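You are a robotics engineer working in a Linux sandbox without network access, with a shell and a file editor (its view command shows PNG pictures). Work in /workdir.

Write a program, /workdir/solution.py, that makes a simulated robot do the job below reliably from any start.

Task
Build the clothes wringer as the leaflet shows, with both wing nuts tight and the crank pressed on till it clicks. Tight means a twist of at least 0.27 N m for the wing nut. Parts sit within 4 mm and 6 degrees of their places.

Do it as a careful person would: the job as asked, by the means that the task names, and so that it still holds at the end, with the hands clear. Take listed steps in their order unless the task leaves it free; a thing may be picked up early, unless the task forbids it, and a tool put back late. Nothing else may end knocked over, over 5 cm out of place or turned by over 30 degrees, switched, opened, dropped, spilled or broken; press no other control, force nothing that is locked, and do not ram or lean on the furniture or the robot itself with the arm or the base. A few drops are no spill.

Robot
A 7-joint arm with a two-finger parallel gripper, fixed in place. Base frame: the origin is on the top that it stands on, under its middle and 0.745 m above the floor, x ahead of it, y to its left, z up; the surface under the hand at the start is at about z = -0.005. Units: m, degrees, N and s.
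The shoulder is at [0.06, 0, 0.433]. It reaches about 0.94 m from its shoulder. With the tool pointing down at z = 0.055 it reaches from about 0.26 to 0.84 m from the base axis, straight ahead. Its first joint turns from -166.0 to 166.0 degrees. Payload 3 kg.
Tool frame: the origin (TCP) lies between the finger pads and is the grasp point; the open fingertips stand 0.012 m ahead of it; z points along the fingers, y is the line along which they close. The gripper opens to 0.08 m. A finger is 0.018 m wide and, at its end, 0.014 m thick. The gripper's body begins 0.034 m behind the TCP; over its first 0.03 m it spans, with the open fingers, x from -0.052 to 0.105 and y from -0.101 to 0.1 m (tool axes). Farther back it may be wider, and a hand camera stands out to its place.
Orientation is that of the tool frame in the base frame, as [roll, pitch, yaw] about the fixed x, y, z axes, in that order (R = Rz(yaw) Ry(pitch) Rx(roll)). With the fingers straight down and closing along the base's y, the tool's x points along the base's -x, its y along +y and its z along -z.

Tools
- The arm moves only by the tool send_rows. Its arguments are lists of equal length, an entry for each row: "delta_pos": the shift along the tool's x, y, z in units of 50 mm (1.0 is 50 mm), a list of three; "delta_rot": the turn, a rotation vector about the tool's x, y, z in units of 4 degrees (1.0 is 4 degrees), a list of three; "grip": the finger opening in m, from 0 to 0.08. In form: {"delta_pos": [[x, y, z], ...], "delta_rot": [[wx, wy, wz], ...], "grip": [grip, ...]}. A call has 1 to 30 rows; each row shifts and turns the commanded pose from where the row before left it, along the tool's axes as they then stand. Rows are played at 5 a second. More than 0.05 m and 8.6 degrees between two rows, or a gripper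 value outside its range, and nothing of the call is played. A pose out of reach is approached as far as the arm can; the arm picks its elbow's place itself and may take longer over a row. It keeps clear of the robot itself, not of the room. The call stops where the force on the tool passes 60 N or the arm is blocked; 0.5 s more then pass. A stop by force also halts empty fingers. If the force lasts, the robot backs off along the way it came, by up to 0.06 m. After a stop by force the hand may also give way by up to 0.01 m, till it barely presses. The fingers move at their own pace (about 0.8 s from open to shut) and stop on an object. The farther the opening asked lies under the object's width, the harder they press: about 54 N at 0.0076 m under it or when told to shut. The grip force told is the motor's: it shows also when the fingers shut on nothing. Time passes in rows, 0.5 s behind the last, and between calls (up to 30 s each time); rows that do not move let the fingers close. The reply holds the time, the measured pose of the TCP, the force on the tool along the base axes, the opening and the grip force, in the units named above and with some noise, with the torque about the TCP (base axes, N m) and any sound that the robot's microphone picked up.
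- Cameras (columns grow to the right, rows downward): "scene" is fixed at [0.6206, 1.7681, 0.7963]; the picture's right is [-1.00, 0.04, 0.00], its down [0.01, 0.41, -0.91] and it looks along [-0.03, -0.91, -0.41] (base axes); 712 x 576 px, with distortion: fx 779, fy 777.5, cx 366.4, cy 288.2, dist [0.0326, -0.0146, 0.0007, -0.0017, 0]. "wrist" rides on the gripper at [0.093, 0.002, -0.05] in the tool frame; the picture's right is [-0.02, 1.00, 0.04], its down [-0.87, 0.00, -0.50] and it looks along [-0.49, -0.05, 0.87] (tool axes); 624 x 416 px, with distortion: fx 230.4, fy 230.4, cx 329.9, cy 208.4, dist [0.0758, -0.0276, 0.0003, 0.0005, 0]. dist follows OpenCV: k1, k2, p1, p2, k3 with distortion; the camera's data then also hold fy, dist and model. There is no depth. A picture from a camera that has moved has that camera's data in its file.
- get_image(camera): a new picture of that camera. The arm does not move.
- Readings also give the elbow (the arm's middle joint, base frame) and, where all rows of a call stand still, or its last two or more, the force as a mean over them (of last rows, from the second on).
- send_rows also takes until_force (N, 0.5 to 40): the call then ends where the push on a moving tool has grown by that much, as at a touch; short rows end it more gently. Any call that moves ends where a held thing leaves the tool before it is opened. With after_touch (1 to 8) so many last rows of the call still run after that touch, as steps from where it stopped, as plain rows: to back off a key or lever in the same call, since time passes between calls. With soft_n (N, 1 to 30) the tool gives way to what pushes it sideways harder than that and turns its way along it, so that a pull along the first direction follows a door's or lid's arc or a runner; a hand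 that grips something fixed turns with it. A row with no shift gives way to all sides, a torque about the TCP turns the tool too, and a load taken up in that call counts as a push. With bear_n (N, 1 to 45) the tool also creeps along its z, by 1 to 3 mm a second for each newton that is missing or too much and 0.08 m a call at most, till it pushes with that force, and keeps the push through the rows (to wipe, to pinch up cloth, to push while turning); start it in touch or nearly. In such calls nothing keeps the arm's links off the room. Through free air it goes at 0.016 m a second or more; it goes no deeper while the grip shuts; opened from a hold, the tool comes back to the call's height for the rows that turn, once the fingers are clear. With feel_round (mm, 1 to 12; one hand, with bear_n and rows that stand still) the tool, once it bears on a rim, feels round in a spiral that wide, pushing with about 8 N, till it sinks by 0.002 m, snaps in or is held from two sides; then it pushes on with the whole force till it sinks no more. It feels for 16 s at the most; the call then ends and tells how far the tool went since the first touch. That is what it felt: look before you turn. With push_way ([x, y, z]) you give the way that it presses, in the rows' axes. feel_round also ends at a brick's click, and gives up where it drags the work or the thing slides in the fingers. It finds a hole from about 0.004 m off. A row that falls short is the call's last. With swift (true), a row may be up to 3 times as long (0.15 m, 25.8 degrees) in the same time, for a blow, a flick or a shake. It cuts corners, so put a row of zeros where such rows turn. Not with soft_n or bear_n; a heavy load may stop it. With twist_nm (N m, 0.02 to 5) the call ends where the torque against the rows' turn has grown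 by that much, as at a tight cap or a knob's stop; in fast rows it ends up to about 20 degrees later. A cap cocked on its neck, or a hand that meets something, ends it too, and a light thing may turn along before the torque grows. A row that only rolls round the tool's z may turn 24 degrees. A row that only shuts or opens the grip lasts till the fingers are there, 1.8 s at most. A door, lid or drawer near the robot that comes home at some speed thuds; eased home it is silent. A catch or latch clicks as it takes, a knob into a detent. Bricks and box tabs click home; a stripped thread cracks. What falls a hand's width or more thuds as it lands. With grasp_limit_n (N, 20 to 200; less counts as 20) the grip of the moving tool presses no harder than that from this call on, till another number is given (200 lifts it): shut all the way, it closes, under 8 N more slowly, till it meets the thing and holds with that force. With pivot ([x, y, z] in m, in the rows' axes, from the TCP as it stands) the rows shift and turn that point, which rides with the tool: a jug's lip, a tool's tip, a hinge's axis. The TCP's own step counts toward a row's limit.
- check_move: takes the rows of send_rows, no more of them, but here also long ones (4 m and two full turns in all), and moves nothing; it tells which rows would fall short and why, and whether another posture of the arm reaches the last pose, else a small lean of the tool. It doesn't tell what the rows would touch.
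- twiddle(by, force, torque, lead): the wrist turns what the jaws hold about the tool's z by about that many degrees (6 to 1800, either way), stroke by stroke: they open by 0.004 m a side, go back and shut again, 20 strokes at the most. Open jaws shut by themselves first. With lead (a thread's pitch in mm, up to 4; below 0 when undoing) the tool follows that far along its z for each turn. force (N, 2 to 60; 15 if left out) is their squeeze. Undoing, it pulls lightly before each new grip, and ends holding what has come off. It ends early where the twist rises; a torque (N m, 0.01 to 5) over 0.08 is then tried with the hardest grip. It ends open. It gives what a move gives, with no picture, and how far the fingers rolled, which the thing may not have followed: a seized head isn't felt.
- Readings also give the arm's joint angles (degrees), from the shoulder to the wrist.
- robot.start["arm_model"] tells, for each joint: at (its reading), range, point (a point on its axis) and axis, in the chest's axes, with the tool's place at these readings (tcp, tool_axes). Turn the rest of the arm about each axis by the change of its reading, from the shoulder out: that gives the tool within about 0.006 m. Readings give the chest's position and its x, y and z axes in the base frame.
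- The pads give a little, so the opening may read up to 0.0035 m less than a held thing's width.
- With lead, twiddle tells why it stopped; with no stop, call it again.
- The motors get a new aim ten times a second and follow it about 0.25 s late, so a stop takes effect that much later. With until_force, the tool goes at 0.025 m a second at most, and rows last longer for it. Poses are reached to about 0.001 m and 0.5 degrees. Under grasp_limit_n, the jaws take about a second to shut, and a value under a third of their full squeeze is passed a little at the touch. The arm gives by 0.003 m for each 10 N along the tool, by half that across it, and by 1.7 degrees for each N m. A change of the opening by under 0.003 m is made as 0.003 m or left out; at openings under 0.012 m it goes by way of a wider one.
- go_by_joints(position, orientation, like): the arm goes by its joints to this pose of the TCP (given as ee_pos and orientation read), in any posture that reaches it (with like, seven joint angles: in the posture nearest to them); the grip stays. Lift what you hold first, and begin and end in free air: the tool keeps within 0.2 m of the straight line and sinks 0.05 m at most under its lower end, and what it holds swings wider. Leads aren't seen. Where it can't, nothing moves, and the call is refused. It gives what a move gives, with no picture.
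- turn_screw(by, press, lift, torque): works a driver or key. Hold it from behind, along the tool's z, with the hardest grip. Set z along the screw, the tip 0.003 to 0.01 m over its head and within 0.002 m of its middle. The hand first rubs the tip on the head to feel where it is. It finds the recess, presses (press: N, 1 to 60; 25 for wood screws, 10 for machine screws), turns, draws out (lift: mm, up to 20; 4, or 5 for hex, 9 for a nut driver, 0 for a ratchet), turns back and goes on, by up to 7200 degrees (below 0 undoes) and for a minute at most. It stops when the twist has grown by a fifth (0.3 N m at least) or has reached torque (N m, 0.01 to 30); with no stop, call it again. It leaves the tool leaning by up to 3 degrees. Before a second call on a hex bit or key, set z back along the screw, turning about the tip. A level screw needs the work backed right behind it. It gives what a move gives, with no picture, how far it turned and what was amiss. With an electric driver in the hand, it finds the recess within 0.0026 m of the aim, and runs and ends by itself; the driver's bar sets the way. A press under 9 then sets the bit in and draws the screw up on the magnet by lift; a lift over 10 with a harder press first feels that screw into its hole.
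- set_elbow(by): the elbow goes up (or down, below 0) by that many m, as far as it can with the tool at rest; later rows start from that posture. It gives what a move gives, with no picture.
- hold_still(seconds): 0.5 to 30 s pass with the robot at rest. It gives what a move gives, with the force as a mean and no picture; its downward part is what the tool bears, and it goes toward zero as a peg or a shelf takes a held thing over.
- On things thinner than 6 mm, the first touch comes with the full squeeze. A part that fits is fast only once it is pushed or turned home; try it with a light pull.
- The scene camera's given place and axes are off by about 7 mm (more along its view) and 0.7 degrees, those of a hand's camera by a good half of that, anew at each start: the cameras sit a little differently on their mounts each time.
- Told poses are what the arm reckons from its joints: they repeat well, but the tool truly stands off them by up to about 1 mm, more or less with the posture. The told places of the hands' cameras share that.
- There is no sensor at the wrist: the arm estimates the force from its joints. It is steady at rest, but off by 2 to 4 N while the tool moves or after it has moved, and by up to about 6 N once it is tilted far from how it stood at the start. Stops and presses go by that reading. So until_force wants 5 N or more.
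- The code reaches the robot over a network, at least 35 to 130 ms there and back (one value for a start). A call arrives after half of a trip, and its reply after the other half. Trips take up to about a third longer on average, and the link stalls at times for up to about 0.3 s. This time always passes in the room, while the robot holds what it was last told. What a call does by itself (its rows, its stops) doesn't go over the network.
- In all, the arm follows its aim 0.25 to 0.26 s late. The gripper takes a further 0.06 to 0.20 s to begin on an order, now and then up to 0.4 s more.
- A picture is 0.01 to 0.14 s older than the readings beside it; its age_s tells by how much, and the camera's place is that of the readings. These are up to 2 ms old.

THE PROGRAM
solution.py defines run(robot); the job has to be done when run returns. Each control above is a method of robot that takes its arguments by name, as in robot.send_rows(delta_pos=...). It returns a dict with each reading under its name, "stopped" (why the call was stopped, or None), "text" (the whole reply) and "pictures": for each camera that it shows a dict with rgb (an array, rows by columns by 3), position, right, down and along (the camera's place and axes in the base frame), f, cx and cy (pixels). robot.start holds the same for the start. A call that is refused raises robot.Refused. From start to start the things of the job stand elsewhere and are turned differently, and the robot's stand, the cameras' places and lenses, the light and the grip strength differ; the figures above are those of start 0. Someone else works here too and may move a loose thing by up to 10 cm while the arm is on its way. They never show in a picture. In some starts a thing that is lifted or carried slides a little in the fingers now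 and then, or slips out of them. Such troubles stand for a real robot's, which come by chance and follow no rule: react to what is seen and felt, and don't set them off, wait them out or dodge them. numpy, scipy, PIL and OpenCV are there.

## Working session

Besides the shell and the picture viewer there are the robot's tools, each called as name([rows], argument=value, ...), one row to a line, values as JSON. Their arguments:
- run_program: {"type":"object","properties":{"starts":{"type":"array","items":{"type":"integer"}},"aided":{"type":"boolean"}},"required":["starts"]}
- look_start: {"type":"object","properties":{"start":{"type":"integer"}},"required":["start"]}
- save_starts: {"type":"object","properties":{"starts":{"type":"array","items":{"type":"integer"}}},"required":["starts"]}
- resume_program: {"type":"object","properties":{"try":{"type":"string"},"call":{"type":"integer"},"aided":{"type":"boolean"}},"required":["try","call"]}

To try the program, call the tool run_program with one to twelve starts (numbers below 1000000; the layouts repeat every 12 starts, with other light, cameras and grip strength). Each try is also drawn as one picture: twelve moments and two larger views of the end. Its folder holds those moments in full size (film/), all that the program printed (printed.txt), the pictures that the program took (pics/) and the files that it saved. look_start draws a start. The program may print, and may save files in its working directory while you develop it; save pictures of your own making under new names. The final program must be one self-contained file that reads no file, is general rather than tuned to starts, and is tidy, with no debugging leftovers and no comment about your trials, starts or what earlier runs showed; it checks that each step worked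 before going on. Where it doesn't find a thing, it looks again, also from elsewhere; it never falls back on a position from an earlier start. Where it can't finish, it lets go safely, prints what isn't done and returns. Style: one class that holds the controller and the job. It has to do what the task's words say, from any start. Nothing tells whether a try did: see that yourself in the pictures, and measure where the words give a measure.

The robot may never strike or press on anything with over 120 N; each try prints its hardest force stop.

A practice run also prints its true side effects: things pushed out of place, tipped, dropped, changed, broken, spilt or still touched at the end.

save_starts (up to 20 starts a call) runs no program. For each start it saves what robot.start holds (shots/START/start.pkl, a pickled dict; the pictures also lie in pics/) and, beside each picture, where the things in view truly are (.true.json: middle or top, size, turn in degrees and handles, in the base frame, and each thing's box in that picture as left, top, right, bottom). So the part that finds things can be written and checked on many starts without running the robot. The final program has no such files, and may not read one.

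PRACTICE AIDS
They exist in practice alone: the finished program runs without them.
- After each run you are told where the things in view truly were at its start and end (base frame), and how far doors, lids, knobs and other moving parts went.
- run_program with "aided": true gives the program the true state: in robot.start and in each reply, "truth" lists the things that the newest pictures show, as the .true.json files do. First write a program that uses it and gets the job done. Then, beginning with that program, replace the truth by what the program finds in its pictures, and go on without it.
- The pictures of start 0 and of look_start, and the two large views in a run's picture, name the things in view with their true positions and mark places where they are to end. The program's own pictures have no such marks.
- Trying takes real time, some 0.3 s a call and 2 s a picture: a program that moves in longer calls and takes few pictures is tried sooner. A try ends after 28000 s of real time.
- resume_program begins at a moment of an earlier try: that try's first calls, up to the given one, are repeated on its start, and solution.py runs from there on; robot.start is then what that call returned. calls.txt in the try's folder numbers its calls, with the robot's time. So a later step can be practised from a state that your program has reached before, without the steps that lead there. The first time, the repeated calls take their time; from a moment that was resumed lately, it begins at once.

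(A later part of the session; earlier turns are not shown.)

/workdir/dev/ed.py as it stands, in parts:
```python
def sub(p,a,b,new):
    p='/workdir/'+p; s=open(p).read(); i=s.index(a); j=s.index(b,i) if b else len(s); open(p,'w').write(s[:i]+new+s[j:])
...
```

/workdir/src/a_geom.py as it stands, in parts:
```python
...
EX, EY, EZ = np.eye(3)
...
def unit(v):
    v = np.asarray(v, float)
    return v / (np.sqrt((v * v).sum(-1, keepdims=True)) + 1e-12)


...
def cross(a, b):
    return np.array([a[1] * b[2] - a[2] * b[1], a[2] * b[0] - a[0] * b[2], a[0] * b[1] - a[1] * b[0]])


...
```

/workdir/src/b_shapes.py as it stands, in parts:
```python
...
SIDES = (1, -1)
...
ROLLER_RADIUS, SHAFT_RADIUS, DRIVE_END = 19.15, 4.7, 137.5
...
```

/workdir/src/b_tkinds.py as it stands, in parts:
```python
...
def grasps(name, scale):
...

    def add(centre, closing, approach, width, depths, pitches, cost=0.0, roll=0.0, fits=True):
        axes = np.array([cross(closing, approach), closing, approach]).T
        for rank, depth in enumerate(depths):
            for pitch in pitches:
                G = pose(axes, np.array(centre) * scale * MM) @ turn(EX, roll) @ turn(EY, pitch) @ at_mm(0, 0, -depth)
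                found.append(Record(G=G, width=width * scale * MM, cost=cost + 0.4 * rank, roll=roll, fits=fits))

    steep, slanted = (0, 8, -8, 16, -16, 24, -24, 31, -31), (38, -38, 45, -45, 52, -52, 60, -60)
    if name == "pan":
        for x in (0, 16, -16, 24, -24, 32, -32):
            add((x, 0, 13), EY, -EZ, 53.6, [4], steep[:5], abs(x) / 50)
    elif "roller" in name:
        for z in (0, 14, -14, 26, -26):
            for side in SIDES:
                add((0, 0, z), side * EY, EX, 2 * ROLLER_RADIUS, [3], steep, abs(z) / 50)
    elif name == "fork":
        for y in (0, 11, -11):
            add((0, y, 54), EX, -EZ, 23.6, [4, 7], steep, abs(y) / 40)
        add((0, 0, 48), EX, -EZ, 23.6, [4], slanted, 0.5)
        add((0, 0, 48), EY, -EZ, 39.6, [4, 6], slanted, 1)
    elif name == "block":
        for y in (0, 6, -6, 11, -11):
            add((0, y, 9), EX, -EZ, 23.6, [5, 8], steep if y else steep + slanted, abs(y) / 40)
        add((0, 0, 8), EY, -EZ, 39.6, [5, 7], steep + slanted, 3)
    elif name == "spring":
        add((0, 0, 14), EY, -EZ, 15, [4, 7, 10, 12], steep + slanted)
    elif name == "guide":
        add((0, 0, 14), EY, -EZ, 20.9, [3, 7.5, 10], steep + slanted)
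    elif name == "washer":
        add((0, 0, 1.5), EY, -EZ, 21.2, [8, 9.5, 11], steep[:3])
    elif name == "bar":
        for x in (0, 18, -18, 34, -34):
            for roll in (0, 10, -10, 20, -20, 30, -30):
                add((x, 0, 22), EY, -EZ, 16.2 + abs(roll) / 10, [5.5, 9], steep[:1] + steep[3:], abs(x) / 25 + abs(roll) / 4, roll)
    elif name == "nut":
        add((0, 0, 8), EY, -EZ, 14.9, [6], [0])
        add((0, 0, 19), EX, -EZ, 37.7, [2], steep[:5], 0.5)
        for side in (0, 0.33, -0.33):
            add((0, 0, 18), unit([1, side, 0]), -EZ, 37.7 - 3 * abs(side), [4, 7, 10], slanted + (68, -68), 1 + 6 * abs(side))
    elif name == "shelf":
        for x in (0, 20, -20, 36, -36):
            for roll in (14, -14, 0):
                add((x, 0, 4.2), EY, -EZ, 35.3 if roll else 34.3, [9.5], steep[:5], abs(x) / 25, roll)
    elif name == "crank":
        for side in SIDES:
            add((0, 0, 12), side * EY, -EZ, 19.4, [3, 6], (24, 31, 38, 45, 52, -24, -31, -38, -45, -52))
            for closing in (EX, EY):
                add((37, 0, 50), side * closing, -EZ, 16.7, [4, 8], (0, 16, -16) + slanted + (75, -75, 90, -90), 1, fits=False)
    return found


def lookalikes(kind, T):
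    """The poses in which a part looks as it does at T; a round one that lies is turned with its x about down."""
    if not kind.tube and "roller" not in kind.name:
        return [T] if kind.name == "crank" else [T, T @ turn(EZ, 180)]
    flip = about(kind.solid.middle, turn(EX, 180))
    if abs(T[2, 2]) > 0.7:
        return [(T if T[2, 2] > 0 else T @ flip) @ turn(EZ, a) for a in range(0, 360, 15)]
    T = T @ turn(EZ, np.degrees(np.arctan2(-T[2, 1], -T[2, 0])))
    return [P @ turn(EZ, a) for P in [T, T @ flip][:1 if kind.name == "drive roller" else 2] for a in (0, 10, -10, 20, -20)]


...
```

```bash
cd /workdir && cat dev/devlib.py dev/run_main.py dev/run_x.py dev/L.py dev/t_plan.py dev/par.sh dev/lg.sh dev/ed.py dev/tiles.py dev/t_find.py; ls runs shots
```

```text
import pickle, time, os, json, traceback, glob
np.set_printoptions(precision=1, suppress=True, linewidth=250)
_T0 = time.time()
_N = [0]
_TILES = []
_NM = {'drip pan': 'pan', 'top bar': 'bar', 'feed shelf': 'shelf', 'bearing fork': 'fork', 'pressure block': 'block', 'cloth guide': 'guide', 'coil spring': 'spring', 'steel washer': 'washer', 'wringer crank': 'crank'}
def log(*a):
    with open('log.txt', 'a') as f: print(*[round(float(x), 4) if isinstance(x, (float, np.floating)) else x for x in a], file=f)
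def keep_shot(picture, b):
    os.makedirs('shots', exist_ok=True); _N[0] += 1
    p = dict(picture); p['rgb'] = cv2.imencode('.png', p['rgb'])[1]
    pickle.dump(dict(pic=p, tool=b.tool, opening=b.opening, q=b.joints, lens=b.lens, mount=b.mount, frame=b.frame, scale=b.scale, truth=b.robot.truth,
                     parts=[(q.kind.name, q.T, bool(q.seat)) for q in b.parts], held=b.held and b.held.kind.name, hold=b.hold), open(f'shots/{_N[0]:03d}.pkl', 'wb'))
    log('  shot', _N[0], 'call', b.robot.calls, 'real', round(time.time() - _T0), 'cpu', round(time.process_time()), 'sim', b.reply['time'])
    return _N[0]
def true_error(b, kind, T):
    """estimate minus truth, frame axes"""
    c = apply(T, kind.solid.middle)
    found = [(norm(c - t['centre']), t) for t in b.robot.truth or [] if _NM.get(t['name'], t['name']) == kind.name]
    if not found: return ''
    t = min(found, key=lambda f: f[0])[1]
    return f"TRUE{(c - t['centre']) @ b.frame[:3, :3] / MM} tilt {t.get('tilt')}"
def describe(b, q):
    def d(T): return f"l{angle(T[:3, 2], -EZ):.0f} h{(b.lean_and_heading(T)[1] - np.degrees(np.arctan2(b.frame[1, 0], b.frame[0, 0]))) % 360:.0f}"
    return f"moves {q.moves} cost {q.cost:.1f} at {apply(inverse(b.frame), q.T[:3, 3]) / MM} up {q.T[2, :3]} {d(q.T @ q.grasp.G)} > {d(q.goal.T @ q.grasp.G)} drop {q.goal.drop / MM:.0f} w{q.grasp.width / MM:.0f} G{q.grasp.G[:3, 3] / MM} r{q.grasp.roll}"
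def show(b, views, kind, T, size=240):
    for v in views:
        c = apply(T, kind.solid.middle); uv = project(v, c); r = min(230, (kind.solid.radius * 1.1 + .014) * v.f / max(.02, (c - v.T[:3, 3]) @ v.T[:3, 2])); z = size / (2 * r)
        uv = np.clip(uv, 0, [624, 416]); M = np.array([[-z, 0, size / 2 + uv[0] * z], [0, -z, size / 2 + uv[1] * z]])
        im = (255 * (cv2.warpAffine(v.rgb, M, (size, size), flags=cv2.INTER_CUBIC) / 255.) ** .8).astype(np.uint8)
        for p in outline(kind.solid, T, v, [b.stand])[1] @ M[:, :2].T + M[:, 2]: cv2.circle(im, tuple((p * 16).astype(int)), 8, (255, 0, 255), -1, cv2.LINE_AA, 4)
        cv2.putText(im, f'{v.id}', (2, 12), 0, .45, (255, 255, 0), 1); os.makedirs('tiles', exist_ok=True); _TILES.append(0)
        cv2.imwrite(f'tiles/{len(_TILES):03d}_{v.id:03d}.png', im[..., ::-1])
WringerBuilder.where = lambda self: (apply(inverse(self.frame), self.tool[:3, 3]) / MM).round(1) if getattr(self, 'frame', None) is not None else self.tool[:3, 3]
class Counted:
    def __init__(self, robot): self.inner, self.calls, self.truth, self.start, self.Refused = robot, 0, None, robot.start, robot.Refused
    def __getattr__(self, name):
        def call(**k):
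            self.calls += 1; r = getattr(self.inner, name)(**k)
            if r.get('truth'): self.truth = r['truth']['things'] if isinstance(r['truth'], dict) else r['truth']
            extra = [l for l in r['text'].split('\n') if 'sound' in l.lower() or 'hear' in l.lower()]
            if extra: log('SOUND', self.calls, extra)
            return r
        return call
def checkpoint(b, label):
    os.makedirs('states', exist_ok=True); r, b.robot = b.robot, None
    keep = {k: b.__dict__.pop(k) for k in ('survey',) if k in b.__dict__}
    pickle.dump((b.__dict__, r.calls, label), open(f'states/{r.calls:04d}.pkl', 'wb')); b.robot = r; b.__dict__.update(keep)
    log('== CHECK', label, 'call', r.calls, 'real', round(time.time() - _T0), 'cpu', round(time.process_time()), 'sim', b.reply['time'])
def restore(robot):
    """The builder, fresh or as it was at the resumed moment."""
    robot = Counted(robot)
    if robot.start.get('time', 1) == 0: return WringerBuilder(robot), None
    state, robot.calls, label = pickle.load(open(open('/workdir/dev/resume.txt').read().strip(), 'rb'))
    b = WringerBuilder.__new__(WringerBuilder); b.__dict__.update(state); b.robot = robot; b.roll_middle = -45; b.set_scene()
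    for p in b.parts: p.kind = b.kinds[p.kind.name]
    log('resumed', label, robot.calls, robot.start.get('ee_pos'), b.tool[:3, 3].tolist())
    return b, label
def run(robot):
    b, label = restore(robot)
    try:
        if label is None:
            views = b.find_frame()
            b.parts = [Record(kind=k, T=None, seat=None) for k in b.kinds.values() for _ in range(k.count)]
            for k in b.kinds.values(): b.search(k, views)
            log('missing', [p.kind.name for p in b.parts if p.T is None])
        for n, seat in list(enumerate(b.seats()))[label or 0:12]:
            checkpoint(b, n)
            if not b.fit(seat): break
        else: checkpoint(b, 12)
    except Exception:
        log(traceback.format_exc()); print(traceback.format_exc()[-600:])
def run(robot):
    b, label = restore(robot)
    try:
        for n in (17,):
            checkpoint(b, n)
            if not b.fit(b.seats()[n]): return
        seat = b.seats()[17]
        for i in range(24):
            b.play([shift(-seat.out * MM * k / 3) @ b.aim for k in (1, 2, 3, 3, 3)])
            f = np.array(b.reply['ft_force']) @ b.frame[:3, :3]
            log('PRESS', (b.tool @ b.hold - seat.T)[:3, 3] @ b.frame[:3, :3] / MM, f, [l for l in b.reply['text'].split('\n') if not l.startswith(('chest', 'elbow','time','ee_','ori','ft_','mean','mom','open','grip','joint'))])
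            if f[0] > 45 or 'click' in b.reply['text']: break
        part = b.held; show(b, [b.picture()], part.kind, b.tool @ b.hold); b.set_grip(.03); b.steer(b.tool @ at_mm(0, 0, -40)); show(b, [b.picture()], part.kind, seat.T)
        log("SEATED", true_error(b, part.kind, seat.T), true_error(b, b.kinds['bar'], b.seats()[9].T), true_error(b, b.kinds['drive roller'], b.seats()[3].T))
    except Exception:
        log(traceback.format_exc()); print(traceback.format_exc()[-600:])
import sys,pickle,glob,json,time,os
sys.path.insert(0,'/workdir/dev')
from mont import mont, Image
for _f in sorted(glob.glob('/workdir/src/*.py')): exec(compile(open(_f).read(),_f,'exec')) if not os.path.basename(_f)[0] in 'efghijk' else None
exec(compile(''.join(open(_f).read() for _f in sorted(glob.glob('/workdir/src/[e-k]_*.py'))),'cls','exec'))
np.set_printoptions(precision=2,suppress=True,linewidth=220)
def log(*a): print(*a)
def shot(run,n):
    d=pickle.load(open(f'/workdir/runs/{run}/shots/{n:03d}.pkl','rb')); p=d['pic']; p['rgb']=cv2.imdecode(p['rgb'],1)
    v=make_view(p); v.tool=v.told@inverse(d['mount']); v.T=v.told@d['lens']; v.opening=d['opening']; v.mount=d['mount']; v.id=n; v.q=d['q']; v.lens=d['lens']
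    return v
def shots(run): return [shot(run,i+1) for i in range(len(glob.glob(f'/workdir/runs/{run}/shots/*.pkl')))]
def truth(k):
    return json.load(open(glob.glob(f'/workdir/shots/{k}/pics/*scene.true.json')[0]))
def overlay(v,items,zoom=1,centre=None,rad=None,size=300,colour=(255,0,255),gamma=.8,occl=True):
    if centre is None:
        h,w=v.rgb.shape[:2]; M=np.array([[-zoom,0,(w-1)*zoom],[0,-zoom,(h-1)*zoom]],float); sz=(int(w*zoom),int(h*zoom))
    else:
        uv=project(v,centre); r=rad*v.f/max(.02,(centre-v.T[:3,3])@v.T[:3,2]); z=size/(2*r); M=np.array([[-z,0,size/2+uv[0]*z],[0,-z,size/2+uv[1]*z]]); sz=(size,size)
    im=cv2.warpAffine(v.rgb,M,sz,flags=cv2.INTER_CUBIC); im=(255*(im/255.)**gamma).astype(np.uint8)
    for i,(s,T) in enumerate(items):
        _,px,n=outline(s,T,v,[o for j,o in enumerate(items) if j!=i] if occl else ())
        for p,q in zip(px@M[:,:2].T+M[:,2],n):
            t=np.array([-q[1],q[0]])*1.0; cv2.line(im,tuple(((p-t)*16).astype(int)),tuple(((p+t)*16).astype(int)),colour,1,cv2.LINE_AA,4)
    return Image.fromarray(im)
def load7(k):
    V=shots(f'007_start{k}'); F,sc,lens=pickle.load(open('/workdir/dev/cal007.pkl','rb'))[k]
    for v in V: v.T=v.told@lens; v.lens=lens
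    return V,F,sc
K7=[0,1,3,4,5,6,7,8,9,10,11]

def ortho(V,F,z,x0=-560,x1=560,y0=-300,y1=260,res=1.25,ticks=True):
    X,Y=np.meshgrid(np.arange(x0,x1,res),np.arange(y1,y0,-res)); P=apply(F,np.stack([X,Y,np.full_like(X,z)],-1)*MM); A=[]
    for v in V:
        px=project(v,P); a=sample(v.rgb,px).astype(np.float32); d=P-v.T[:3,3]; a[~in_sight(v,px)|(np.linalg.norm(d,axis=-1)>-2*d[...,2])]=np.nan; A.append(a)
    A=np.sort(np.array(A),0); n=(~np.isnan(A)).sum(0); im=np.nan_to_num(np.take_along_axis(A,(np.maximum(n-1,0)//2)[None],0)[0]).astype(np.uint8).copy()
    if ticks:
      for x in range(-500,600,100):
        for y in range(-300,500,100): cv2.drawMarker(im,(int((x-x0)/res),int((y1-y)/res)),(255,0,0),0,6)
    return Image.fromarray(im)
def fitdims(build,P,free,inst,sigmas=(3,2,1.5,1,.7,.6,.6),posew=.3,step=2):
    for sg in sigmas:
        pc,ho=build(Record(**P)); c0=np.vstack(pc+[h for h,_ in ho]); D=[]
        for k in free:
            a,b=build(Record(**{**P,k:P[k]+.01})); D.append((np.vstack(a+[h for h,_ in b])-c0)/.01*MM)
        n=len(free)+6*len(inst); Js=[];Pl=[];Tr=[]
        for i,o in enumerate(inst):
            s=o.s=solid(pc,ho,step=step,scale=o.scale); f,g,sh=s.src; o.mid=apply(o.T,s.middle)
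            for v in o.views:
                seen=outline(s,o.T,v,getattr(o,'others',()))
                if not len(seen[0]): continue
                idx=v.index[v.kept]; e=edge_terms(v,*seen,sg); J=np.zeros((len(idx),n))
                for k,d in enumerate(D): J[:,k]=(((d[f]*(1-sh)+d[g]*sh)[idx]@o.T[:3,:3].T*o.scale)*e.gain).sum(1)
                b=len(free)+6*i; J[:,b:b+3]=e.gain*MM; J[:,b+3:b+6]=np.cross(e.points-o.mid,e.gain)*.01
                Js.append(J);Pl.append(e.place);Tr.append(e.trust)
        J=np.vstack(Js);Pl=np.vstack(Pl);Tr=np.vstack(Tr);x=np.zeros(n)
        reg=np.ones(n)*posew; reg[:len(free)]=max(1,20*(sg-1)**2)
        for it in range(6):
            w,r=match_steps(Pl,Tr,J@x,sg); x=np.linalg.solve((J.T*w)@J+np.diag(reg),J.T@(w*r))
        for k,name in enumerate(free): P[name]=P[name]+float(x[k])
        for i,o in enumerate(inst):
            b=len(free)+6*i; o.T=shift(x[b:b+3]*MM)@about(o.mid,pose(rotation(x[b+3:b+6]*.01),0))@o.T
    print('w',w.mean().round(3),'rms',np.sqrt((w*(r-J@x)**2).sum()/w.sum()).round(3),{k:round(P[k],2) for k in free})
    for o in inst: o.s=solid(*build(Record(**P)),step=step,scale=o.scale)
    return P

NM={'drip pan':'pan','top bar':'bar','feed shelf':'shelf','bearing fork':'fork','pressure block':'block','cloth guide':'guide'}
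def nm(t): return NM.get(t['name'],t['name'].split()[-1] if 'roller' not in t['name'] else t['name'])
def builder7(k):
    V,F,sc=load7(k); b=WringerBuilder(Record(start=pickle.load(open(f'/workdir/runs/007_start{k}/info.pkl','rb'))['start'])); b.frame,b.scale,b.lens=F,sc,V[0].lens; b.set_scene()
    for v in V: b.balance(v)
    return b,V
def why(b,T,opening,things):
    a=b.posture(T); r=[]
    if not np.isfinite(b.strain(T)): r.append(f'arm(b{a.bend:.0f},s{a.spare/MM:.0f})')
    names=['table','board','frame','rests','robot','back']+[next(p.kind.name for p in b.parts if p.T is t[1]) for t in things[6:]]
    for n,piece,least in zip('PFF',b.hand(T,opening),(2.5,.4,.4)):
        for m,t in zip(names,things):
            g=gap(piece,t,.005)/MM
            if g<least: r.append(f'{n}:{m}{g:.1f}')
    return ','.join(r[:3]) or 'OK'
def whypick(b,p,most=10):
    R=[]
    for g in p.kind.grasps:
        for T in lookalikes(p.kind,p.T):
            H=T@g.G; l=angle(H[:3,2],-EZ)
            if l<60 and (abs(H[2,1])<.3 or p.kind.name in('bar','block','crank')): R.append(f'w{g.width/MM:.0f}l{l*np.sign(H[2,0]):.0f} '+why(b,H,g.width+.006,b.obstacles(p)))
    print(p.kind.name,apply(inverse(b.frame),p.T[:3,3])/MM,'down',-p.T[2,:3],' | '.join(sorted(R,key=len)[:most]))
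def state(run,call=None):
    f=f'/workdir/runs/{run}/states/{call:04d}.pkl' if call else sorted(glob.glob(f'/workdir/runs/{run}/states/*.pkl'))[-1]
    b=WringerBuilder.__new__(WringerBuilder); b.__dict__.update(pickle.load(open(f,'rb'))[0]); b.roll_middle=-45; b.set_scene()
    for p in b.parts: p.kind=b.kinds[p.kind.name]
    return b
from L import *
def desc(b,T):
    return f"l{angle(T[:3,2],-EZ):.0f} h{(b.lean_and_heading(T)[1]-np.degrees(np.arctan2(b.frame[1,0],b.frame[0,0])))%360:.0f}"
def diag(b,p,seat):
    th=b.obstacles(p); f=lambda T,g,m: np.isfinite(b.strain(T@g.G)) and np.isfinite(b.crowding(T@g.G,g.width+m,th))
    A={i for i,g in enumerate(p.kind.grasps) if any(f(T,g,.006) for T in lookalikes(p.kind,p.T))}
    B={i for i,g in enumerate(p.kind.grasps) if g.fits and any(f(o.T,g,.005) for o in b.seat_goals(seat)[::-1])}
    print('   ',p.kind.name,apply(inverse(b.frame),p.T[:3,3])/MM,'down',-p.T[2,:3],'zdir',p.T[:3,2]@b.frame[:3,:3],'picks',len(A),'goals',len(B),'berths',len(b.berths(p,th)))
    if not A: whypick(b,p,5)
if __name__=='__main__':
  for k in map(int,sys.argv[1:]):
    b,V=builder7(k); t0=time.process_time(); line=''
    b.parts=[Record(kind=b.kinds[n],T=T,seat=None) for n,T in pickle.load(open(f'dev/fit1_{k}.pkl','rb'))[1]]
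    for seat in b.seats():
        q=b.plan_step(seat)
        if q: p=q.part; line+=f"{seat.name[:5]}{'*'*(q.moves-1)} {q.cost:.0f} {desc(b,q.T@q.grasp.G).split()[0]}>{desc(b,q.goal.T@q.grasp.G)} d{q.goal.drop/MM:.0f} w{q.grasp.width/MM:.0f} r{q.grasp.roll:.0f} t{angle(q.goal.T[:3,2],EZ):.0f}| "*bool(q.cost>13.5)
        if not q or p.kind.name!=seat.name:
            p=[p for p in b.parts if p.kind.name==seat.name and not p.seat][0]; line+=seat.name.upper()+'?'*(p.T is None)+'| '
            if p.T is not None: diag(b,p,seat)
        p.seat=seat; p.T=seat.T if seat.name!='nut' else raised(seat.T,-.0063)
    print(k,round(time.process_time()-t0),line.replace(' r0','').replace(' t0','').replace(' d0',''))
export OMP_NUM_THREADS=1 OPENBLAS_NUM_THREADS=1; cd /workdir; (python $1 0 1 3 4 5 6 > /tmp/o1 2>&1 &  python $1 7 8 9 10 11 >/tmp/o2 2>&1; wait); cat /tmp/o1 /tmp/o2
#!/bin/bash
# lg.sh run n : last n lines, compact
tail -${2:-12} /workdir/runs/$1/log.txt | sed "s/\.0,/,/g; s/\.0\]/]/g; s/: the force on the tool changed by as much as was asked.*/ FORCE/; s/  */ /g; s/\[ /[/g; s/'//g; s/, /,/g" | cut -c1-${3:-200}
def sub(p,a,b,new):
    p='/workdir/'+p; s=open(p).read(); i=s.index(a); j=s.index(b,i) if b else len(s); open(p,'w').write(s[:i]+new+s[j:])
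def rep(p,*pairs):
    p='/workdir/'+p; s=open(p).read()
    for a,b in zip(pairs[::2],pairs[1::2]):
        assert a in s,(p,a); s=s.replace(a,b)
    open(p,'w').write(s)
import sys,glob
sys.path.insert(0,'/workdir/dev')
from PIL import Image
run=sys.argv[1]; a=int(sys.argv[2]) if len(sys.argv)>2 else 0; b=int(sys.argv[3]) if len(sys.argv)>3 else 9999; sz=int(sys.argv[4]) if len(sys.argv)>4 else 160
F=[f for f in sorted(glob.glob(f'/workdir/runs/{run}/tiles/*.png')) if a<=int(f[-7:-4])<=b]
n=min(len(F),1280//sz); im=Image.new('RGB',(n*sz,-(-len(F)//n)*sz))
for i,f in enumerate(F): im.paste(Image.open(f).resize((sz,sz),Image.LANCZOS),(i%n*sz,i//n*sz))
im.save('/workdir/v/a.png')
from L import *
for k in map(int,sys.argv[1:]):
    b,V=builder7(k); t0=time.process_time(); R=[]
    b.parts=[Record(kind=kd,T=None) for kd in b.kinds.values() for i in range(kd.count)]
    for kd in b.kinds.values():
        b.search(kd,V); f=b.found
        tr=[np.array(t['centre']) for t in truth(k)['things'] if nm(t)==kd.name]
        err=[min([norm(apply(x[1],kd.solid.middle)-c)/MM for c in tr]) if tr else (0 if j<2 else 99) for j,x in enumerate(f)]
        R.append((kd.name,[(round(float(x[0]),2),0,round(e,1)) for x,e in zip(f,err)]))
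    print(k,round(time.process_time()-t0),[p.kind.name for p in b.parts if p.T is None],[(n,r[:3]) for n,r in R if max(x[2] for x in r[:b.kinds[n].count])>2.5]); pickle.dump((R,[(p.kind.name,p.T) for p in b.parts]),open(f'dev/fit1_{k}.pkl','wb'))
runs:
002_start9
003_start9
004_start9
005_start0
005_start9
006_start1
007_start0
007_start1
007_start10
007_start11
007_start2
007_start3
007_start4
007_start5
007_start6
007_start7
007_start8
007_start9
008_start9
009_start10
009_start4
009_start5
010_start5
011_start5
012_start5
013_start5
014_start5
015_start5
016_start5
017_start5
018_start5
x

shots:
0
1
10
11
2
3
4
5
6
7
8
9
```

View /workdir/start0/pics/000_scene.png

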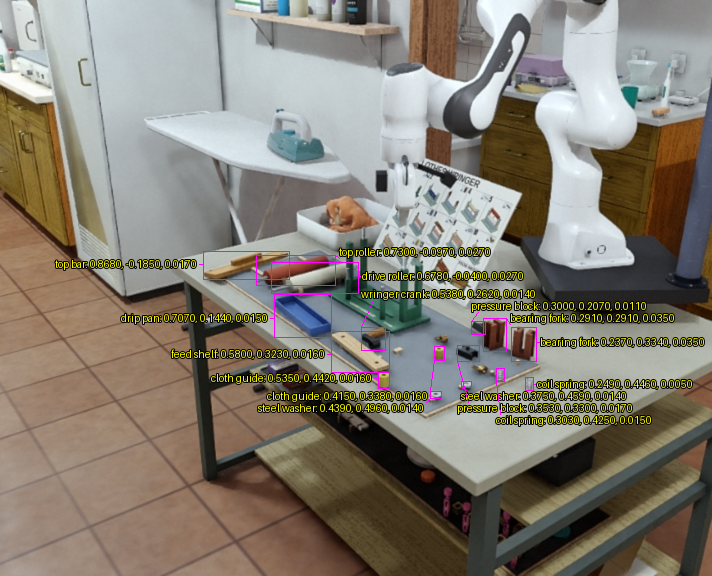

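View /workdir/start0/pics/000_wrist.png

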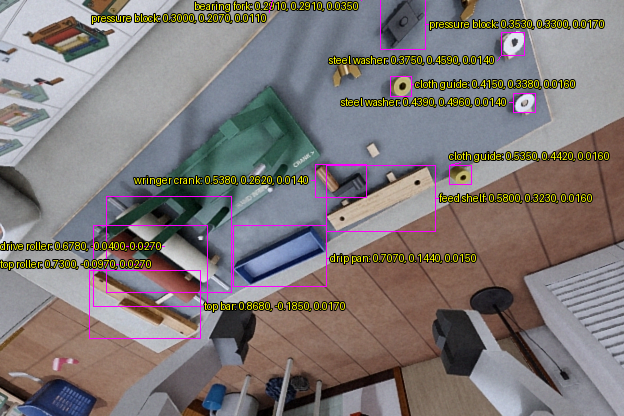

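```bash
cd /workdir && ls runs/016_start5 runs/007_start2; tail -3 runs/007_start2/printed.txt | cut -c1-300; grep -n -B3 -A3 "left the tool" runs/009_start4/log.txt | cut -c1-260; python - <<'E'
import pickle
s=pickle.load(open('shots/0/start.pkl','rb')); print(s['arm_model']['range'], s.keys())
E
for r in 012 013 014 015 016; do echo == $r; grep -v "^  play\|^  shot" runs/${r}_start5/log.txt | tail -14 | cut -c1-170; done
```

```text
runs/007_start2:
film
film.png
info.pkl
pics
printed.txt
solution.py

runs/016_start5:
calls.txt
film
film.png
log.txt
pics
printed.txt
shots
solution.py
states
tiles
Refused: 0.0802 is not a number from 0 to 0.08
65-took pan width 55.9 55.6 [-0.5 -0.7 -0.1] 29.9
66-  play 6  at [ -96.1 -166.9   41.8] err [-0.4 -0.2 -0.5] 0.28 [-1.5, -1.0, 0.8] open 0.0556 q [39.0, 61.0, -11.0, 84.0, 25.0, 42.0, 47.0] 
67-travel [-25.   -0.   46.3] [np.float64(0.21), np.float64(0.21), np.float64(0.047)]
68:  play 22  at [ -96.5 -166.8  143.4] err [154.1  95.6  97.3] 1.39 [-0.3, -0.9, 3.5] open 0.0329 q [41.0, 48.0, -14.0, 90.0, 24.0, 48.0, 48.0] stopped in row 5: the held thing left the tool; the commanded pose is now the measured one
[[-164.0, 164.0], [-99.0, 99.0], [-164.0, 164.0], [6.0, 174.0], [-164.0, 164.0], [-33.0, 179.0], [-209.0, 119.0]] dict_keys(['stopped', 'text', 'time', 'ee_pos', 'orientation', 'ft_force', 'moment', 'opening', 'grip_force', 'joint angles', 'elbow', 'chest position', 'chest axes', 'pictures', 'arm_model'])
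== 012
SEEN z -11.6427 yaw 148.4935
TWIDDLE ['time: 657.1', 'ee_pos: [0.5247, 0.1417, 0.1704]', 'orientation: [179.3, 0.0, -135.0]', 'ft_force: [-1.3, -2.9, 1.7]', 'mean force: [-1.21, -2.82, 1.62]', 'momen
SEEN z -12.7939 yaw 19.6621
== CHECK twiddled call 264 real 315 cpu 1 sim 657.1
M0 [-0.14, 0.02, 0.09]
M 0 [-0.14, 0.04, 0.14] -85.5 0.5274
M 1 [-0.15, -0.05, 0.16] -84.4 0.3066
M 2 [-0.02, 0.03, 0.17] -83.6 0.3662
M 3 [-0.09, -0.02, 0.12] -82.8 0.4407
M 4 [-0.11, 0.08, 0.12] -82.0 0.5303
M 5 [-0.17, -0.03, 0.16] -80.9 0.3709
M 6 [-0.2, -0.02, 0.15] -80.1 0.444
M 7 [-0.11, -0.03, 0.21] -79.4 0.5809
SEEN z -13.4789 yaw 11.5713
== 013
M 27 0.14 -59.8 0.5 0.0359 []
M 28 0.11 -56.9 0.4 0.0359 []
M 29 0.21 -54.4 0.5 0.0359 []
M 30 0.15 -51.8 0.6 0.0359 []
M 31 0.07 -49.0 0.4 0.0359 []
M 32 -0.1 -46.5 0.5 0.0359 []
M 33 0.03 -44.0 0.8 0.0359 []
M 34 -0.05 -41.1 0.5 0.0359 []
M 35 -0.11 -38.3 0.4 0.0359 []
M 36 -0.08 -35.8 0.4 0.0359 []
M 37 -0.07 -33.3 0.6 0.0359 []
M 38 -0.08 -30.3 0.5 0.0359 []
M 39 -0.05 -29.0 0.4 0.0359 []
SEEN z -11.9002 yaw 134.8592
== 014
M 8 0.8 -30.4 2.1 0.0366 []
M 9 0.75 -27.8 2.3 0.0366 []
M 10 1.04 -25.1 2.3 0.0366 []
M 11 1.01 -22.7 2.5 0.0366 []
M 12 0.94 -20.5 2.7 0.0366 []
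M 13 1.06 -17.7 2.7 0.0366 []
M 14 0.96 -14.9 2.5 0.0366 []
M 15 0.97 -12.2 2.4 0.0366 []
M 16 0.66 -9.4 2.1 0.0363 []
M 17 0.67 -6.7 1.9 0.0361 []
M 18 0.58 -3.9 1.7 0.0357 []
M 19 0.51 -1.3 1.6 0.0352 []
M 20 -0.19 4.1 0.0 0.0237 ['stopped in row 2: the held thing left the tool; the commanded pose is now the measured one']
SEEN z -8.8502 yaw 121.9652
== 015
T 0.6 120 50 True [101  43 -23 115  35  28  42] [  72   43   14  115  -92   56 -209] 1.3 1.4 (84, 48, -211) -0.8 [-3.4, 0.0, 0.3] 
T 0.6 90 50 True [ 68  40   7 116 -11  26 103] [  63   54   28   99  -74   79 -206] 0.5 0.9 (54, 64, -213) -0.8 [-1.5, -0.3, 1.1] 
T 0.6 45 50 True [  33   52   41  113  -56   39 -184] [  64   68   30   70  -47  101 -191] 0.3 0.8 (23, 91, -202) -0.8 [-2.7, -0.6, 0.7] 
T 0.6 0 50 True [  39   48   35  113  -49   35 -143] [  56   76   35   55  -26  107 -163] 0.1 0.4 (3, 104, -176) -0.8 [-1.7, -1.8, 0.3] 
T 0.6 240 50 True [ 60  41  14 116 -22  26 -40] [  7  74  52 125 -22   1 -76] 0.1 0.7 (86, -43, 33) -0.8 [-0.8, -1.2, -0.5] 
T 0.6 270 50 True [ 53  42  20 116 -30  27 -64] [  11   71   54  111   -9   35 -105] 0.3 0.5 (64, 58, -147) -0.8 [-1.4, -1.2, 0.6] 
T 0.72 180 30 True [70 55  5 86 -6 40  8] [ 79  53  -6 105 -10  -8  16] 0.2 0.6 (78, -6, -67) -0.5 [-0.9, -1.3, 0.4] 
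T 0.72 150 50 True [77 55 -3 86  4 40 33] [122  74 -48 106   5 -12  68] 0.4 0.3 (80, -37, -40) -0.8 [-1.8, -0.6, 1.4] 
T 0.72 120 50 True [82 55 -9 86 12 40 58] [123  73 -49  94  -9  24 101] 0.2 0.1 (76, 49, 133) -0.8 [-2.4, 0.0, -0.4] 
T 0.72 90 50 True [ 86  56 -14  85  18  41  85] [111  75 -40  69  -8  62 116] 0.1 0.3 (50, 73, 133) -0.8 [-3.7, -0.1, 1.3] 
T 0.72 45 50 False [  47   62   34   84  -42   48 -198] [  74   86   25   27  -42   98 -208] 17.9 1.3 None -0.8 [-1.0, -1.4, 0.7] 
T 0.72 0 50 False [  48   61   32   84  -40   47 -155] [  67   82   22   33  -20   93 -172] 24.3 3.0 None -0.8 [0.0, -0.3, 2.7] 
T 0.72 240 50 True [ 70  55   5  86  -6  40 -52] [ 25  73  50  99  12  14 -98] 0.3 0.7 (86, 42, -134) -0.8 [-2.0, -1.7, 0.8] 
T 0.72 270 50 True [ 66  55  10  85 -13  41 -78] [  35   72   41   79   13   51 -114] 0.2 0.5 (57, 65, -132) -0.8 [-0.8, -2.4, 1.2] 
== 016
resumed 12 237 [0.6182, -0.0449, 0.2014] [0.6181, -0.0449, 0.2014]
== CHECK 14 call 237 real 0 cpu 1 sim 454.4
plan shelf moves 1 cost 13.2 at [ 159.2 -185.2    7.4] up [ 0. -0.  1.] l13 h15 > l34 h0 drop 21 w35 G[-19.7  -2.3  13.4] r-14
travel [ 198.6 -176.6   71. ] [np.float64(0.28), np.float64(0.078), np.float64(0.078)]
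travel [ 142.4 -198.6   47.2] [np.float64(0.078), np.float64(0.08), np.float64(0.054)]
inspect shelf merit 0.84 (0.71, 0.53, 0.02) moved [-0.2 -0.2 -0.3] 0.8 TRUE[ 0.1 -0.5  0.8] tilt 0
took shelf width 34.8 33.1 [ 0.   0.3 -0.3] 50.0
travel [-19.7 -58.1 116. ] [np.float64(0.08), np.float64(0.19), np.float64(0.122)]
```

```bash
cd /workdir && sed -n '/^def run/,$p' runs/014_start5/solution.py | cut -c1-260; cat runs/014_start5/log.txt | grep -v "^  shot\|^travel" | sed 's/ q \[[^]]*\]//; s/  */ /g' | cut -c1-190 | grep -v "play 2 \|play 8 \|play 9 " | head -70
```

```text
def run(robot):
    b, label = restore(robot)
    try:
        seat = b.seats()[12]; part = b.held; G = inverse(b.hold); s = part.kind.solid
        def look():
            v = b.picture()
            f = max((best_shift(s,seat.T@turn(EZ,a),[v],np.array([EZ*z*MM for z in np.arange(-16,0,.5)]),1) for a in range(0,180,4)),key=lambda f:f[0])
            T = refine(s,f[1],[v],(1.3,.9,.6),slack=(np.eye(3),(.02,.02,9,.1,.1,30))); show(b, [v], part.kind, T)
            log('SEEN z', (T-seat.T)[2,3]/MM, 'yaw', np.degrees(np.arctan2(T[1,0],T[0,0])) % 180); return T
        b.steer(raised(b.tool, -.018), step=.001, until_force=6)
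        for k in range(16):
            b.play([b.aim @ turn(EZ, 15 * i) @ at_mm(0,0,.74*i/12) for i in range(1, 13)], twist_nm=0.5); stop = b.reply['stopped']
            log('stroke', k, 'nut z', (b.tool @ b.hold - seat.T)[2, 3] / MM, b.reply['moment'], b.reply['ft_force'], b.joints[6], stop)
            if stop: break
            b.set_grip(.046); b.play([b.aim @ turn(EZ, -22.5 * i) for i in range(1, 9)]); b.set_grip(0)
        b.set_grip(.046); T = look()
        if b.joints[6] > -20: b.play([b.aim @ turn(EZ, -22.5 * i) for i in range(1, 9)])
        b.set_grip(0); log('M0', b.reply['moment'])
        for i in range(24):
            b.play([b.aim @ turn(EZ, 3)] * 2); log('M', i, b.reply['moment'][2], b.joints[6], round(turn_between(b.aim, b.tool),1), b.opening, [l for l in b.reply['text'].split('\n') if not l.startswith(('chest', 'elbow','time','ee_','ori','ft_','mean','mom','
            if b.reply['moment'][2] > 2 or b.opening < .03: break
        b.aim = b.tool; b.set_grip(.048); look()
    except Exception:
        log(traceback.format_exc()); print(traceback.format_exc()[-600:])
resumed over stud 250 [0.5246, 0.1416, 0.1921] [0.5245, 0.1417, 0.192]
 play 21 {'until_force': 6} at [102. -20.1 176. ] err [-0.4 0.4 8.5] 0.3 [-0.8, 0.5, 0.3] open 0.0361 stopped in row 12: the force on the tool changed by as much as was asked; the commanded 
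 play 12 {'twist_nm': 0.5} at [101.5 -20.3 175.4] err [ 0.5 -0.3 0.1] 0.64 [-1.6, -0.1, 2.8] open 0.0361 
stroke 0 nut z -7.4193 [-0.19, -0.17, 0.22] [-1.6, -0.1, 2.8] 24.4 None
 play 12 {'twist_nm': 0.5} at [102.1 -20.4 174.6] err [0.2 0.2 0.1] 0.25 [-3.8, 0.8, 4.7] open 0.0361 
stroke 1 nut z -8.2222 [-0.26, 0.03, 0.06] [-3.8, 0.8, 4.7] 24.7 None
 play 12 {'twist_nm': 0.5} at [102.2 -20. 173.3] err [-0.2 0.1 -0.5] 0.14 [-4.3, -2.9, 4.5] open 0.0359 
stroke 2 nut z -9.5222 [0.1, -0.07, 0.28] [-4.3, -2.9, 4.5] 24.8 None
 play 12 {'twist_nm': 0.5} at [102.3 -20.3 171.7] err [-0. 0.3 -1.3] 0.33 [-2.2, 0.5, 1.5] open 0.0359 
stroke 3 nut z -11.1209 [-0.25, 0.01, 0.2] [-2.2, 0.5, 1.5] 24.7 None
 play 12 {'twist_nm': 0.5} at [102.3 -20.3 171.1] err [-0. 0.3 -1.2] 0.32 [-5.4, -1.6, 5.5] open 0.0359 
stroke 4 nut z -11.7209 [-0.02, -0.13, 0.12] [-5.4, -1.6, 5.5] 24.8 None
 play 12 {'twist_nm': 0.5} at [102. -20.2 169.5] err [ 0.1 0.1 -2.1] 0.22 [-4.2, 0.0, 2.5] open 0.0359 
stroke 5 nut z -13.3222 [-0.37, -0.16, 0.14] [-4.2, 0.0, 2.5] 25.0 None
 play 12 {'twist_nm': 0.5} at [102.1 -20.4 169. ] err [ 0.2 0.2 -1.8] 0.35 [-0.8, 0.2, 3.8] open 0.0359 
stroke 6 nut z -13.8216 [-0.34, -0.01, 0.14] [-0.8, 0.2, 3.8] 25.4 None
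 play 12 {'twist_nm': 0.5} at [101.7 -20.8 167.3] err [ 0.7 0.2 -2.8] 0.17 [-1.2, -0.2, 4.4] open 0.0359 
stroke 7 nut z -15.5222 [-0.31, -0.05, 0.03] [-1.2, -0.2, 4.4] 25.4 None
 play 12 {'twist_nm': 0.5} at [102. -20.3 165.8] err [ 0.2 0.1 -3.5] 0.25 [-1.9, -0.8, 0.9] open 0.0375 
stroke 8 nut z -17.0222 [-0.3, -0.38, -0.07] [-1.9, -0.8, 0.9] 24.5 None
 play 12 {'twist_nm': 0.5} at [101.8 -20.5 164.8] err [ 0.4 0.1 -3.8] 0.42 [-3.7, 0.0, 3.7] open 0.0375 
stroke 9 nut z -18.0231 [-0.61, -0.32, 0.06] [-3.7, 0.0, 3.7] 25.0 None
 play 12 {'twist_nm': 0.5} at [102. -20.3 163.5] err [ 0.2 0.1 -4.4] 0.5 [-4.3, 0.9, 2.8] open 0.037 
stroke 10 nut z -19.3226 [-0.47, -0.19, 0.03] [-4.3, 0.9, 2.8] 25.6 None
 play 12 {'twist_nm': 0.5} at [101.8 -20.6 163.1] err [ 0.5 0.1 -4. ] 88.9 [-4.6, -0.8, 4.2] open 0.037 stopped in row 8: the torque grew by the amount asked; the commanded pose is now the m
stroke 11 nut z -19.7242 [-0.09, -0.57, -0.14] [-4.6, -0.8, 4.2] -52.8 stopped in row 8: the torque grew by the amount asked; the commanded pose is now the measured one
SEEN z -13.3539 yaw 162.3461
M0 [0.31, 0.21, 0.28]
M 0 0.38 -51.3 1.6 0.037 []
M 1 0.5 -48.7 1.7 0.037 []
M 2 0.83 -46.1 2.1 0.0368 []
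M 3 0.88 -43.4 2.2 0.0368 []
M 4 0.72 -40.8 2.0 0.0368 []
M 5 0.6 -37.5 1.5 0.0368 []
M 6 1.02 -35.8 2.4 0.0368 []
M 7 0.86 -33.1 2.4 0.0368 []
M 8 0.8 -30.4 2.1 0.0366 []
M 9 0.75 -27.8 2.3 0.0366 []
M 10 1.04 -25.1 2.3 0.0366 []
M 11 1.01 -22.7 2.5 0.0366 []
M 12 0.94 -20.5 2.7 0.0366 []
M 13 1.06 -17.7 2.7 0.0366 []
M 14 0.96 -14.9 2.5 0.0366 []
M 15 0.97 -12.2 2.4 0.0366 []
M 16 0.66 -9.4 2.1 0.0363 []
M 17 0.67 -6.7 1.9 0.0361 []
M 18 0.58 -3.9 1.7 0.0357 []
M 19 0.51 -1.3 1.6 0.0352 []
M 20 -0.19 4.1 0.0 0.0237 ['stopped in row 2: the held thing left the tool; the commanded pose is now the measured one']
SEEN z -8.8502 yaw 121.9652
```

```bash
cd /workdir/dev && python - <<'E'
from ed import *
sub('src/b_tkinds.py','    steep, slanted =','def lookalikes','''    steep, slanted = (0, 8, -8, 16, -16, 24, -24, 31, -31), (38, -38, 45, -45, 52, -52, 60, -60)
    across = (75, -75, 90, -90, 110, -110)
    if name == "pan":
        for x in (0, 16, -16, 24, -24, 32, -32):
            add((x, 0, 13), EY, -EZ, 53.6, [4], steep[:5], abs(x) / 50)
    elif "roller" in name:
        for z in (0, 14, -14, 26, -26):
            for side in SIDES:
                add((0, 0, z), side * EY, EX, 2 * ROLLER_RADIUS, [3], steep, abs(z) / 50)
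    elif name == "fork":
        for y in (0, 11, -11):
            add((0, y, 54), EX, -EZ, 23.6, [4, 7], steep, abs(y) / 40)
        add((0, 0, 48), EX, -EZ, 23.6, [4], slanted, 0.5)
        add((0, 0, 48), EY, -EZ, 39.6, [4, 6], slanted, 1)
        for closing, width in ((EX, 23.6), (EY, 39.6)):
            add((0, 0, 30), closing, -EZ, width, [5], across, 1, fits=False)
            add((0, 0, 12), closing, -EZ, width, [4], (128, -128, 135, -135, 142, -142, 180), 1, fits=False)
    elif name == "block":
        for y in (0, 6, -6, 11, -11):
            add((0, y, 9), EX, -EZ, 23.6, [5, 8], steep if y else steep + slanted, abs(y) / 40)
        add((0, 0, 8), EY, -EZ, 39.6, [5, 7], steep + slanted, 3)
        for closing, width in ((EX, 23.6), (EY, 39.6)):
            add((0, 0, 7), closing, -EZ, width, [6], across + (135, -135, 160, -160), 1, fits=False)
    elif name in ("spring", "guide"):
        width, depths = (15, [4, 7, 10, 12]) if name == "spring" else (20.9, [3, 7.5, 10])
        add((0, 0, 14), EY, -EZ, width, depths, steep + slanted)
        add((0, 0, 11), EY, -EZ, width, [7], across[:4], 1, fits=False)
        add((0, 0, 11), EZ, EX, 20.7 if name == "spring" else 22.8, [7], steep[:1], 3, fits=False)
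    elif name == "washer":
        add((0, 0, 1.5), EY, -EZ, 21.2, [8, 9.5, 11], steep[:3])
    elif name == "bar":
        for x in (0, 18, -18, 34, -34):
            for roll in (0, 10, -10, 20, -20, 30, -30):
                add((x, 0, 22), EY, -EZ, 16.2 + abs(roll) / 10, [5.5, 9], steep[:1] + steep[3:], abs(x) / 25 + abs(roll) / 4, roll)
    elif name == "nut":
        add((0, 0, 8), EY, -EZ, 14.9, [6], steep[:5])
        add((0, 0, 19), EX, -EZ, 37.7, [2], steep[:5], 0.5)
        for side in (0, 0.33, -0.33):
            tips, width, cost = unit([1, side, 0]), 37.7 - 3 * abs(side), 1 + 6 * abs(side)
            add((0, 0, 18), tips, -EZ, width, [4, 7, 10], slanted + (68, -68), cost)
            add((0, 0, 16), tips, -EZ, width, [6.5], across, cost, fits=False)
            for up in SIDES:
                for way in SIDES:
                    add((0, 0, 7.6), way * EZ, up * cross(EZ, tips), 15.3, [6.5], (0, 16, -16), 2, fits=False)
    elif name == "shelf":
        for x in (0, 20, -20, 36, -36):
            for roll in (14, -14, 0):
                add((x, 0, 4.2), EY, -EZ, 35.3 if roll else 34.3, [9.5], steep[:5], abs(x) / 25, roll)
    elif name == "crank":
        for side in SIDES:
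            add((0, 0, 12), side * EY, -EZ, 19.4, [3, 6], (24, 31, 38, 45, 52, -24, -31, -38, -45, -52))
            for closing in (EX, EY):
                add((37, 0, 50), side * closing, -EZ, 16.7, [4, 8], (0, 16, -16) + slanted + across, 1, fits=False)
            for up in SIDES:
                add((3, 0, 9.45), side * EZ, up * EY, 18.9, [4], (0, 16, -16), 2, fits=False)
    return found


''')
E
cd /workdir; time bash dev/par.sh dev/t_plan.py 2>&1 | cut -c1-420
```

```text
    crank [ 149.4  -147.54    8.99] down [ 0. -1.  0.] zdir [-0.02  1.    0.  ] picks 0 goals 10 berths 108
crank [ 149.4  -147.54    8.99] down [ 0. -1.  0.] w17l0 OK | w17l0 OK | w19l0 OK | w19l-0 OK | w17l-20 OK
0 14 block* 21 l20>l36 h265 w40 t9| bar 14 l21>l25 h183 w18 r20| nut 14 l22>l68 h72 w37| nut* 24 l0>l0 h187 w15 t90| CRANK| 
    crank [176.1  -95.44   8.92] down [ 0. -1.  0.] zdir [-0.92  0.39 -0.  ] picks 2 goals 7 berths 108
1 12 guide 15 l30>l60 h105 w20| CRANK| 
    crank [137.31 -98.35   9.46] down [ 0. -1.  0.] zdir [-0.99 -0.12 -0.  ] picks 0 goals 10 berths 108
crank [137.31 -98.35   9.46] down [ 0. -1.  0.] w19l-0 OK | w17l20 P:shelf-9.6 | w17l-20 P:shelf-10.0 | w19l-16 F:board-0.1,F:board-0.1 | w19l16 P:frame-8.5,P:fork-7.8,P:block-5.5
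3 12 fork* 17 l38>l38 h283 w40| CRANK| 
4 14 nut* 25 l0>l0 h287 w38 t90| crank* 15 l0>l12 h5 w17 t12| 
5 14 nut* 20 l0>l0 h22 w37 t90| crank* 20 l45>l46 h87 w16 t12| 
    nut [343.21 102.46   3.86] down [-0.23  0.9   0.37] zdir [ 0.78  0.5  -0.37] picks 0 goals 100 berths 126
nut [343.21 102.46   3.86] down [-0.23  0.9   0.37] w38l44 F:table-2.3,F:board-11.5 | w38l60 P:table-13.2,P:board0.4,F:table-2.8 | w38l52 P:table-3.3,F:table-3.1,F:table-6.6 | w38l60 P:table-11.7,P:board1.7,F:table-1.3 | w38l52 P:table-1.5,F:table-1.2,F:table-4.8
    crank [ 416.99 -143.86    9.73] down [ 0.28 -0.96  0.01] zdir [ 0.66 -0.75 -0.01] picks 2 goals 10 berths 108
6 14 block* 20 l16>l16 h33 w41| nut 14 l22>l68 h288 w38| NUT| CRANK| 
    fork [266.49 116.74   2.01] down [1. 0. 0.] zdir [-0.41  0.91  0.  ] picks 0 goals 62 berths 108
fork [266.49 116.74   2.01] down [1. 0. 0.] w38l0 arm(b-39,s478) | w38l20 arm(b-8,s452) | w38l-20 arm(b-8,s452) | w38l15 arm(b-57,s477),P:back-2.4 | w38l-0 arm(b-39,s478),P:robot-18.2
7 13 fork 14 l24>l24 h270 d36 w23| FORK| bar 14 l33>l36 h174 w18 r20| nut* 20 l0>l0 h69 w37 t90| crank** 31 l9>l0 h249 w16 t90| 
    nut [292.02 119.73  -2.31] down [0. 1. 0.] zdir [ 0.57 -0.82 -0.  ] picks 0 goals 100 berths 126
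nut [292.02 119.73  -2.31] down [0. 1. 0.] w37l0 F:board-7.4 | w15l0 F:board-4.3 | w15l0 F:board-4.3 | w15l2 F:board-4.2 | w15l2 F:board-4.2
8 11 WASHER?| NUT| crank* 16 l16>l20 h288 w16 t12| 
9 14 nut* 23 l0>l0 h351 w16 t90| crank* 15 l0>l12 h2 w17 t12| 
    nut [285.25 119.88  -2.34] down [-0.31  0.95  0.  ] zdir [ 0.8 -0.6  0. ] picks 0 goals 100 berths 126
nut [285.25 119.88  -2.34] down [-0.31  0.95  0.  ] w36l38 F:board-8.8 | w36l30 F:board-7.9 | w36l22 F:board-7.0 | w36l-22 F:board-7.0 | w15l0 arm(b-26,s429),F:board0.0
    crank [170.31 -67.13   9.06] down [ 0. -1.  0.] zdir [-0.95 -0.3  -0.  ] picks 0 goals 10 berths 108
crank [170.31 -67.13   9.06] down [ 0. -1.  0.] w19l-0 OK | w19l0 P:drive roller2.4 | w19l16 F:board-0.5,F:board-0.6 | w19l-16 F:board-0.6,F:board-0.5 | w17l20 P:frame-7.1,P:bar-4.7,P:fork-2.0
10 16 nut* 23 l0>l0 h6 w15 t90| NUT| CRANK| 
    block [329.85 113.57  -4.22] down [-0.39 -0.01 -0.92] zdir [-0.24  0.31  0.92] picks 0 goals 106 berths 90
block [329.85 113.57  -4.22] down [-0.39 -0.01 -0.92] w39l1 F:board-3.9 | w39l8 F:board-4.1 | w39l1 F:board-1.9 | w39l8 F:board-2.9 | w39l-1 F:board-3.9
11 14 BLOCK| bar 15 l23>l31 h4 w18 r-20| nut 17 l38>l52 h72 w36| crank** 29 l7>l15 h95 w16 t90| 
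real	1m23.316s
user	2m31.677s
sys	0m0.346s
```

```bash
cd /workdir && grep -v "^  shot" runs/018_start5/log.txt | sed 's/ q \[[^]]*\]//; s/  */ /g' | cut -c1-200 | grep "PRESS\|left\|SEAT\|hold\|plan\|SOUND" | head -24; tail -5 runs/018_start5/printed.txt | cut -c1-600
```

```text
plan crank moves 2 cost 21.0 at [ 95.5 -105. 8.8] up [-0. 1. -0.] l30 h113 > l61 h239 drop 0 w16 G[36.4 6.9 53.2] r0.0
hold crank [-0.3 0.2 -0.6] [-0.2 -1.2 -0.1] 0.28 0.35 TRUE[-0.5 -0.3 0.6] tilt 11 TRUE[-0.4 -0.3 0.6] tilt 11
left 0.3652 TRUE[-0.9 -0.9 0.3] tilt 12
SEATED crank TRUE[ 0.1 -1.1 0.1] tilt 12
plan crank moves 1 cost 10.2 at [ 294.3 -132.8 1.4] up [-0.2 0. 1. ] l40 h322 > l38 h180 drop 0 w19 G[-2.4 0. 13.7] r0.0
hold crank [-0. 0.1 0.1] [-0.1 0.5 -0.1] 0.43 0.44 TRUE[-0.6 -0.3 0.5] tilt 90 TRUE[-0.5 -0.3 0.8] tilt 90
left -0.533 TRUE[ 0.3 -0. 0.7] tilt 91
PRESS [-2.1 -0.1 -0.3] [2.8 1.4 0. ] []
PRESS [-2.3 -0.5 -0.3] [2.4 1.8 0. ] []
SOUND 338 ['heard: snap']
PRESS [-3.6 -0.4 -0.2] [3.3 0.7 2.4] ['heard: snap']
PRESS [-4. -0.4 0. ] [6.7 2.1 3.9] []
PRESS [-4.6 -0.4 0.3] [ 3.3 0.7 -2.7] []
PRESS [-4.9 -0.3 0.1] [10.8 1.2 0.8] []
PRESS [-4.9 -0.3 0.1] [10.3 0.9 0.7] []
PRESS [-5. -0.5 0. ] [13.7 1.6 0.9] []
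PRESS [-5.1 -0.4 0. ] [15.1 0.7 0.7] []
PRESS [-5.3 -0.6 0. ] [17.1 1.7 0.9] []
PRESS [-7.8 -1. 0.1] [15. 1.2 1.3] []
PRESS [-7.8 -1.1 0.1] [14.8 1.2 1.2] []
PRESS [-8. -1.1 0.1] [18.5 1.1 1.1] []
PRESS [-10.3 -1.2 -0.1] [15.3 1.8 2. ] []
PRESS [-10.4 -1.2 -0.1] [17. 2.7 2.1] []
PRESS [-10.5 -1.1 -0.1] [18. 1.5 2. ] []
```

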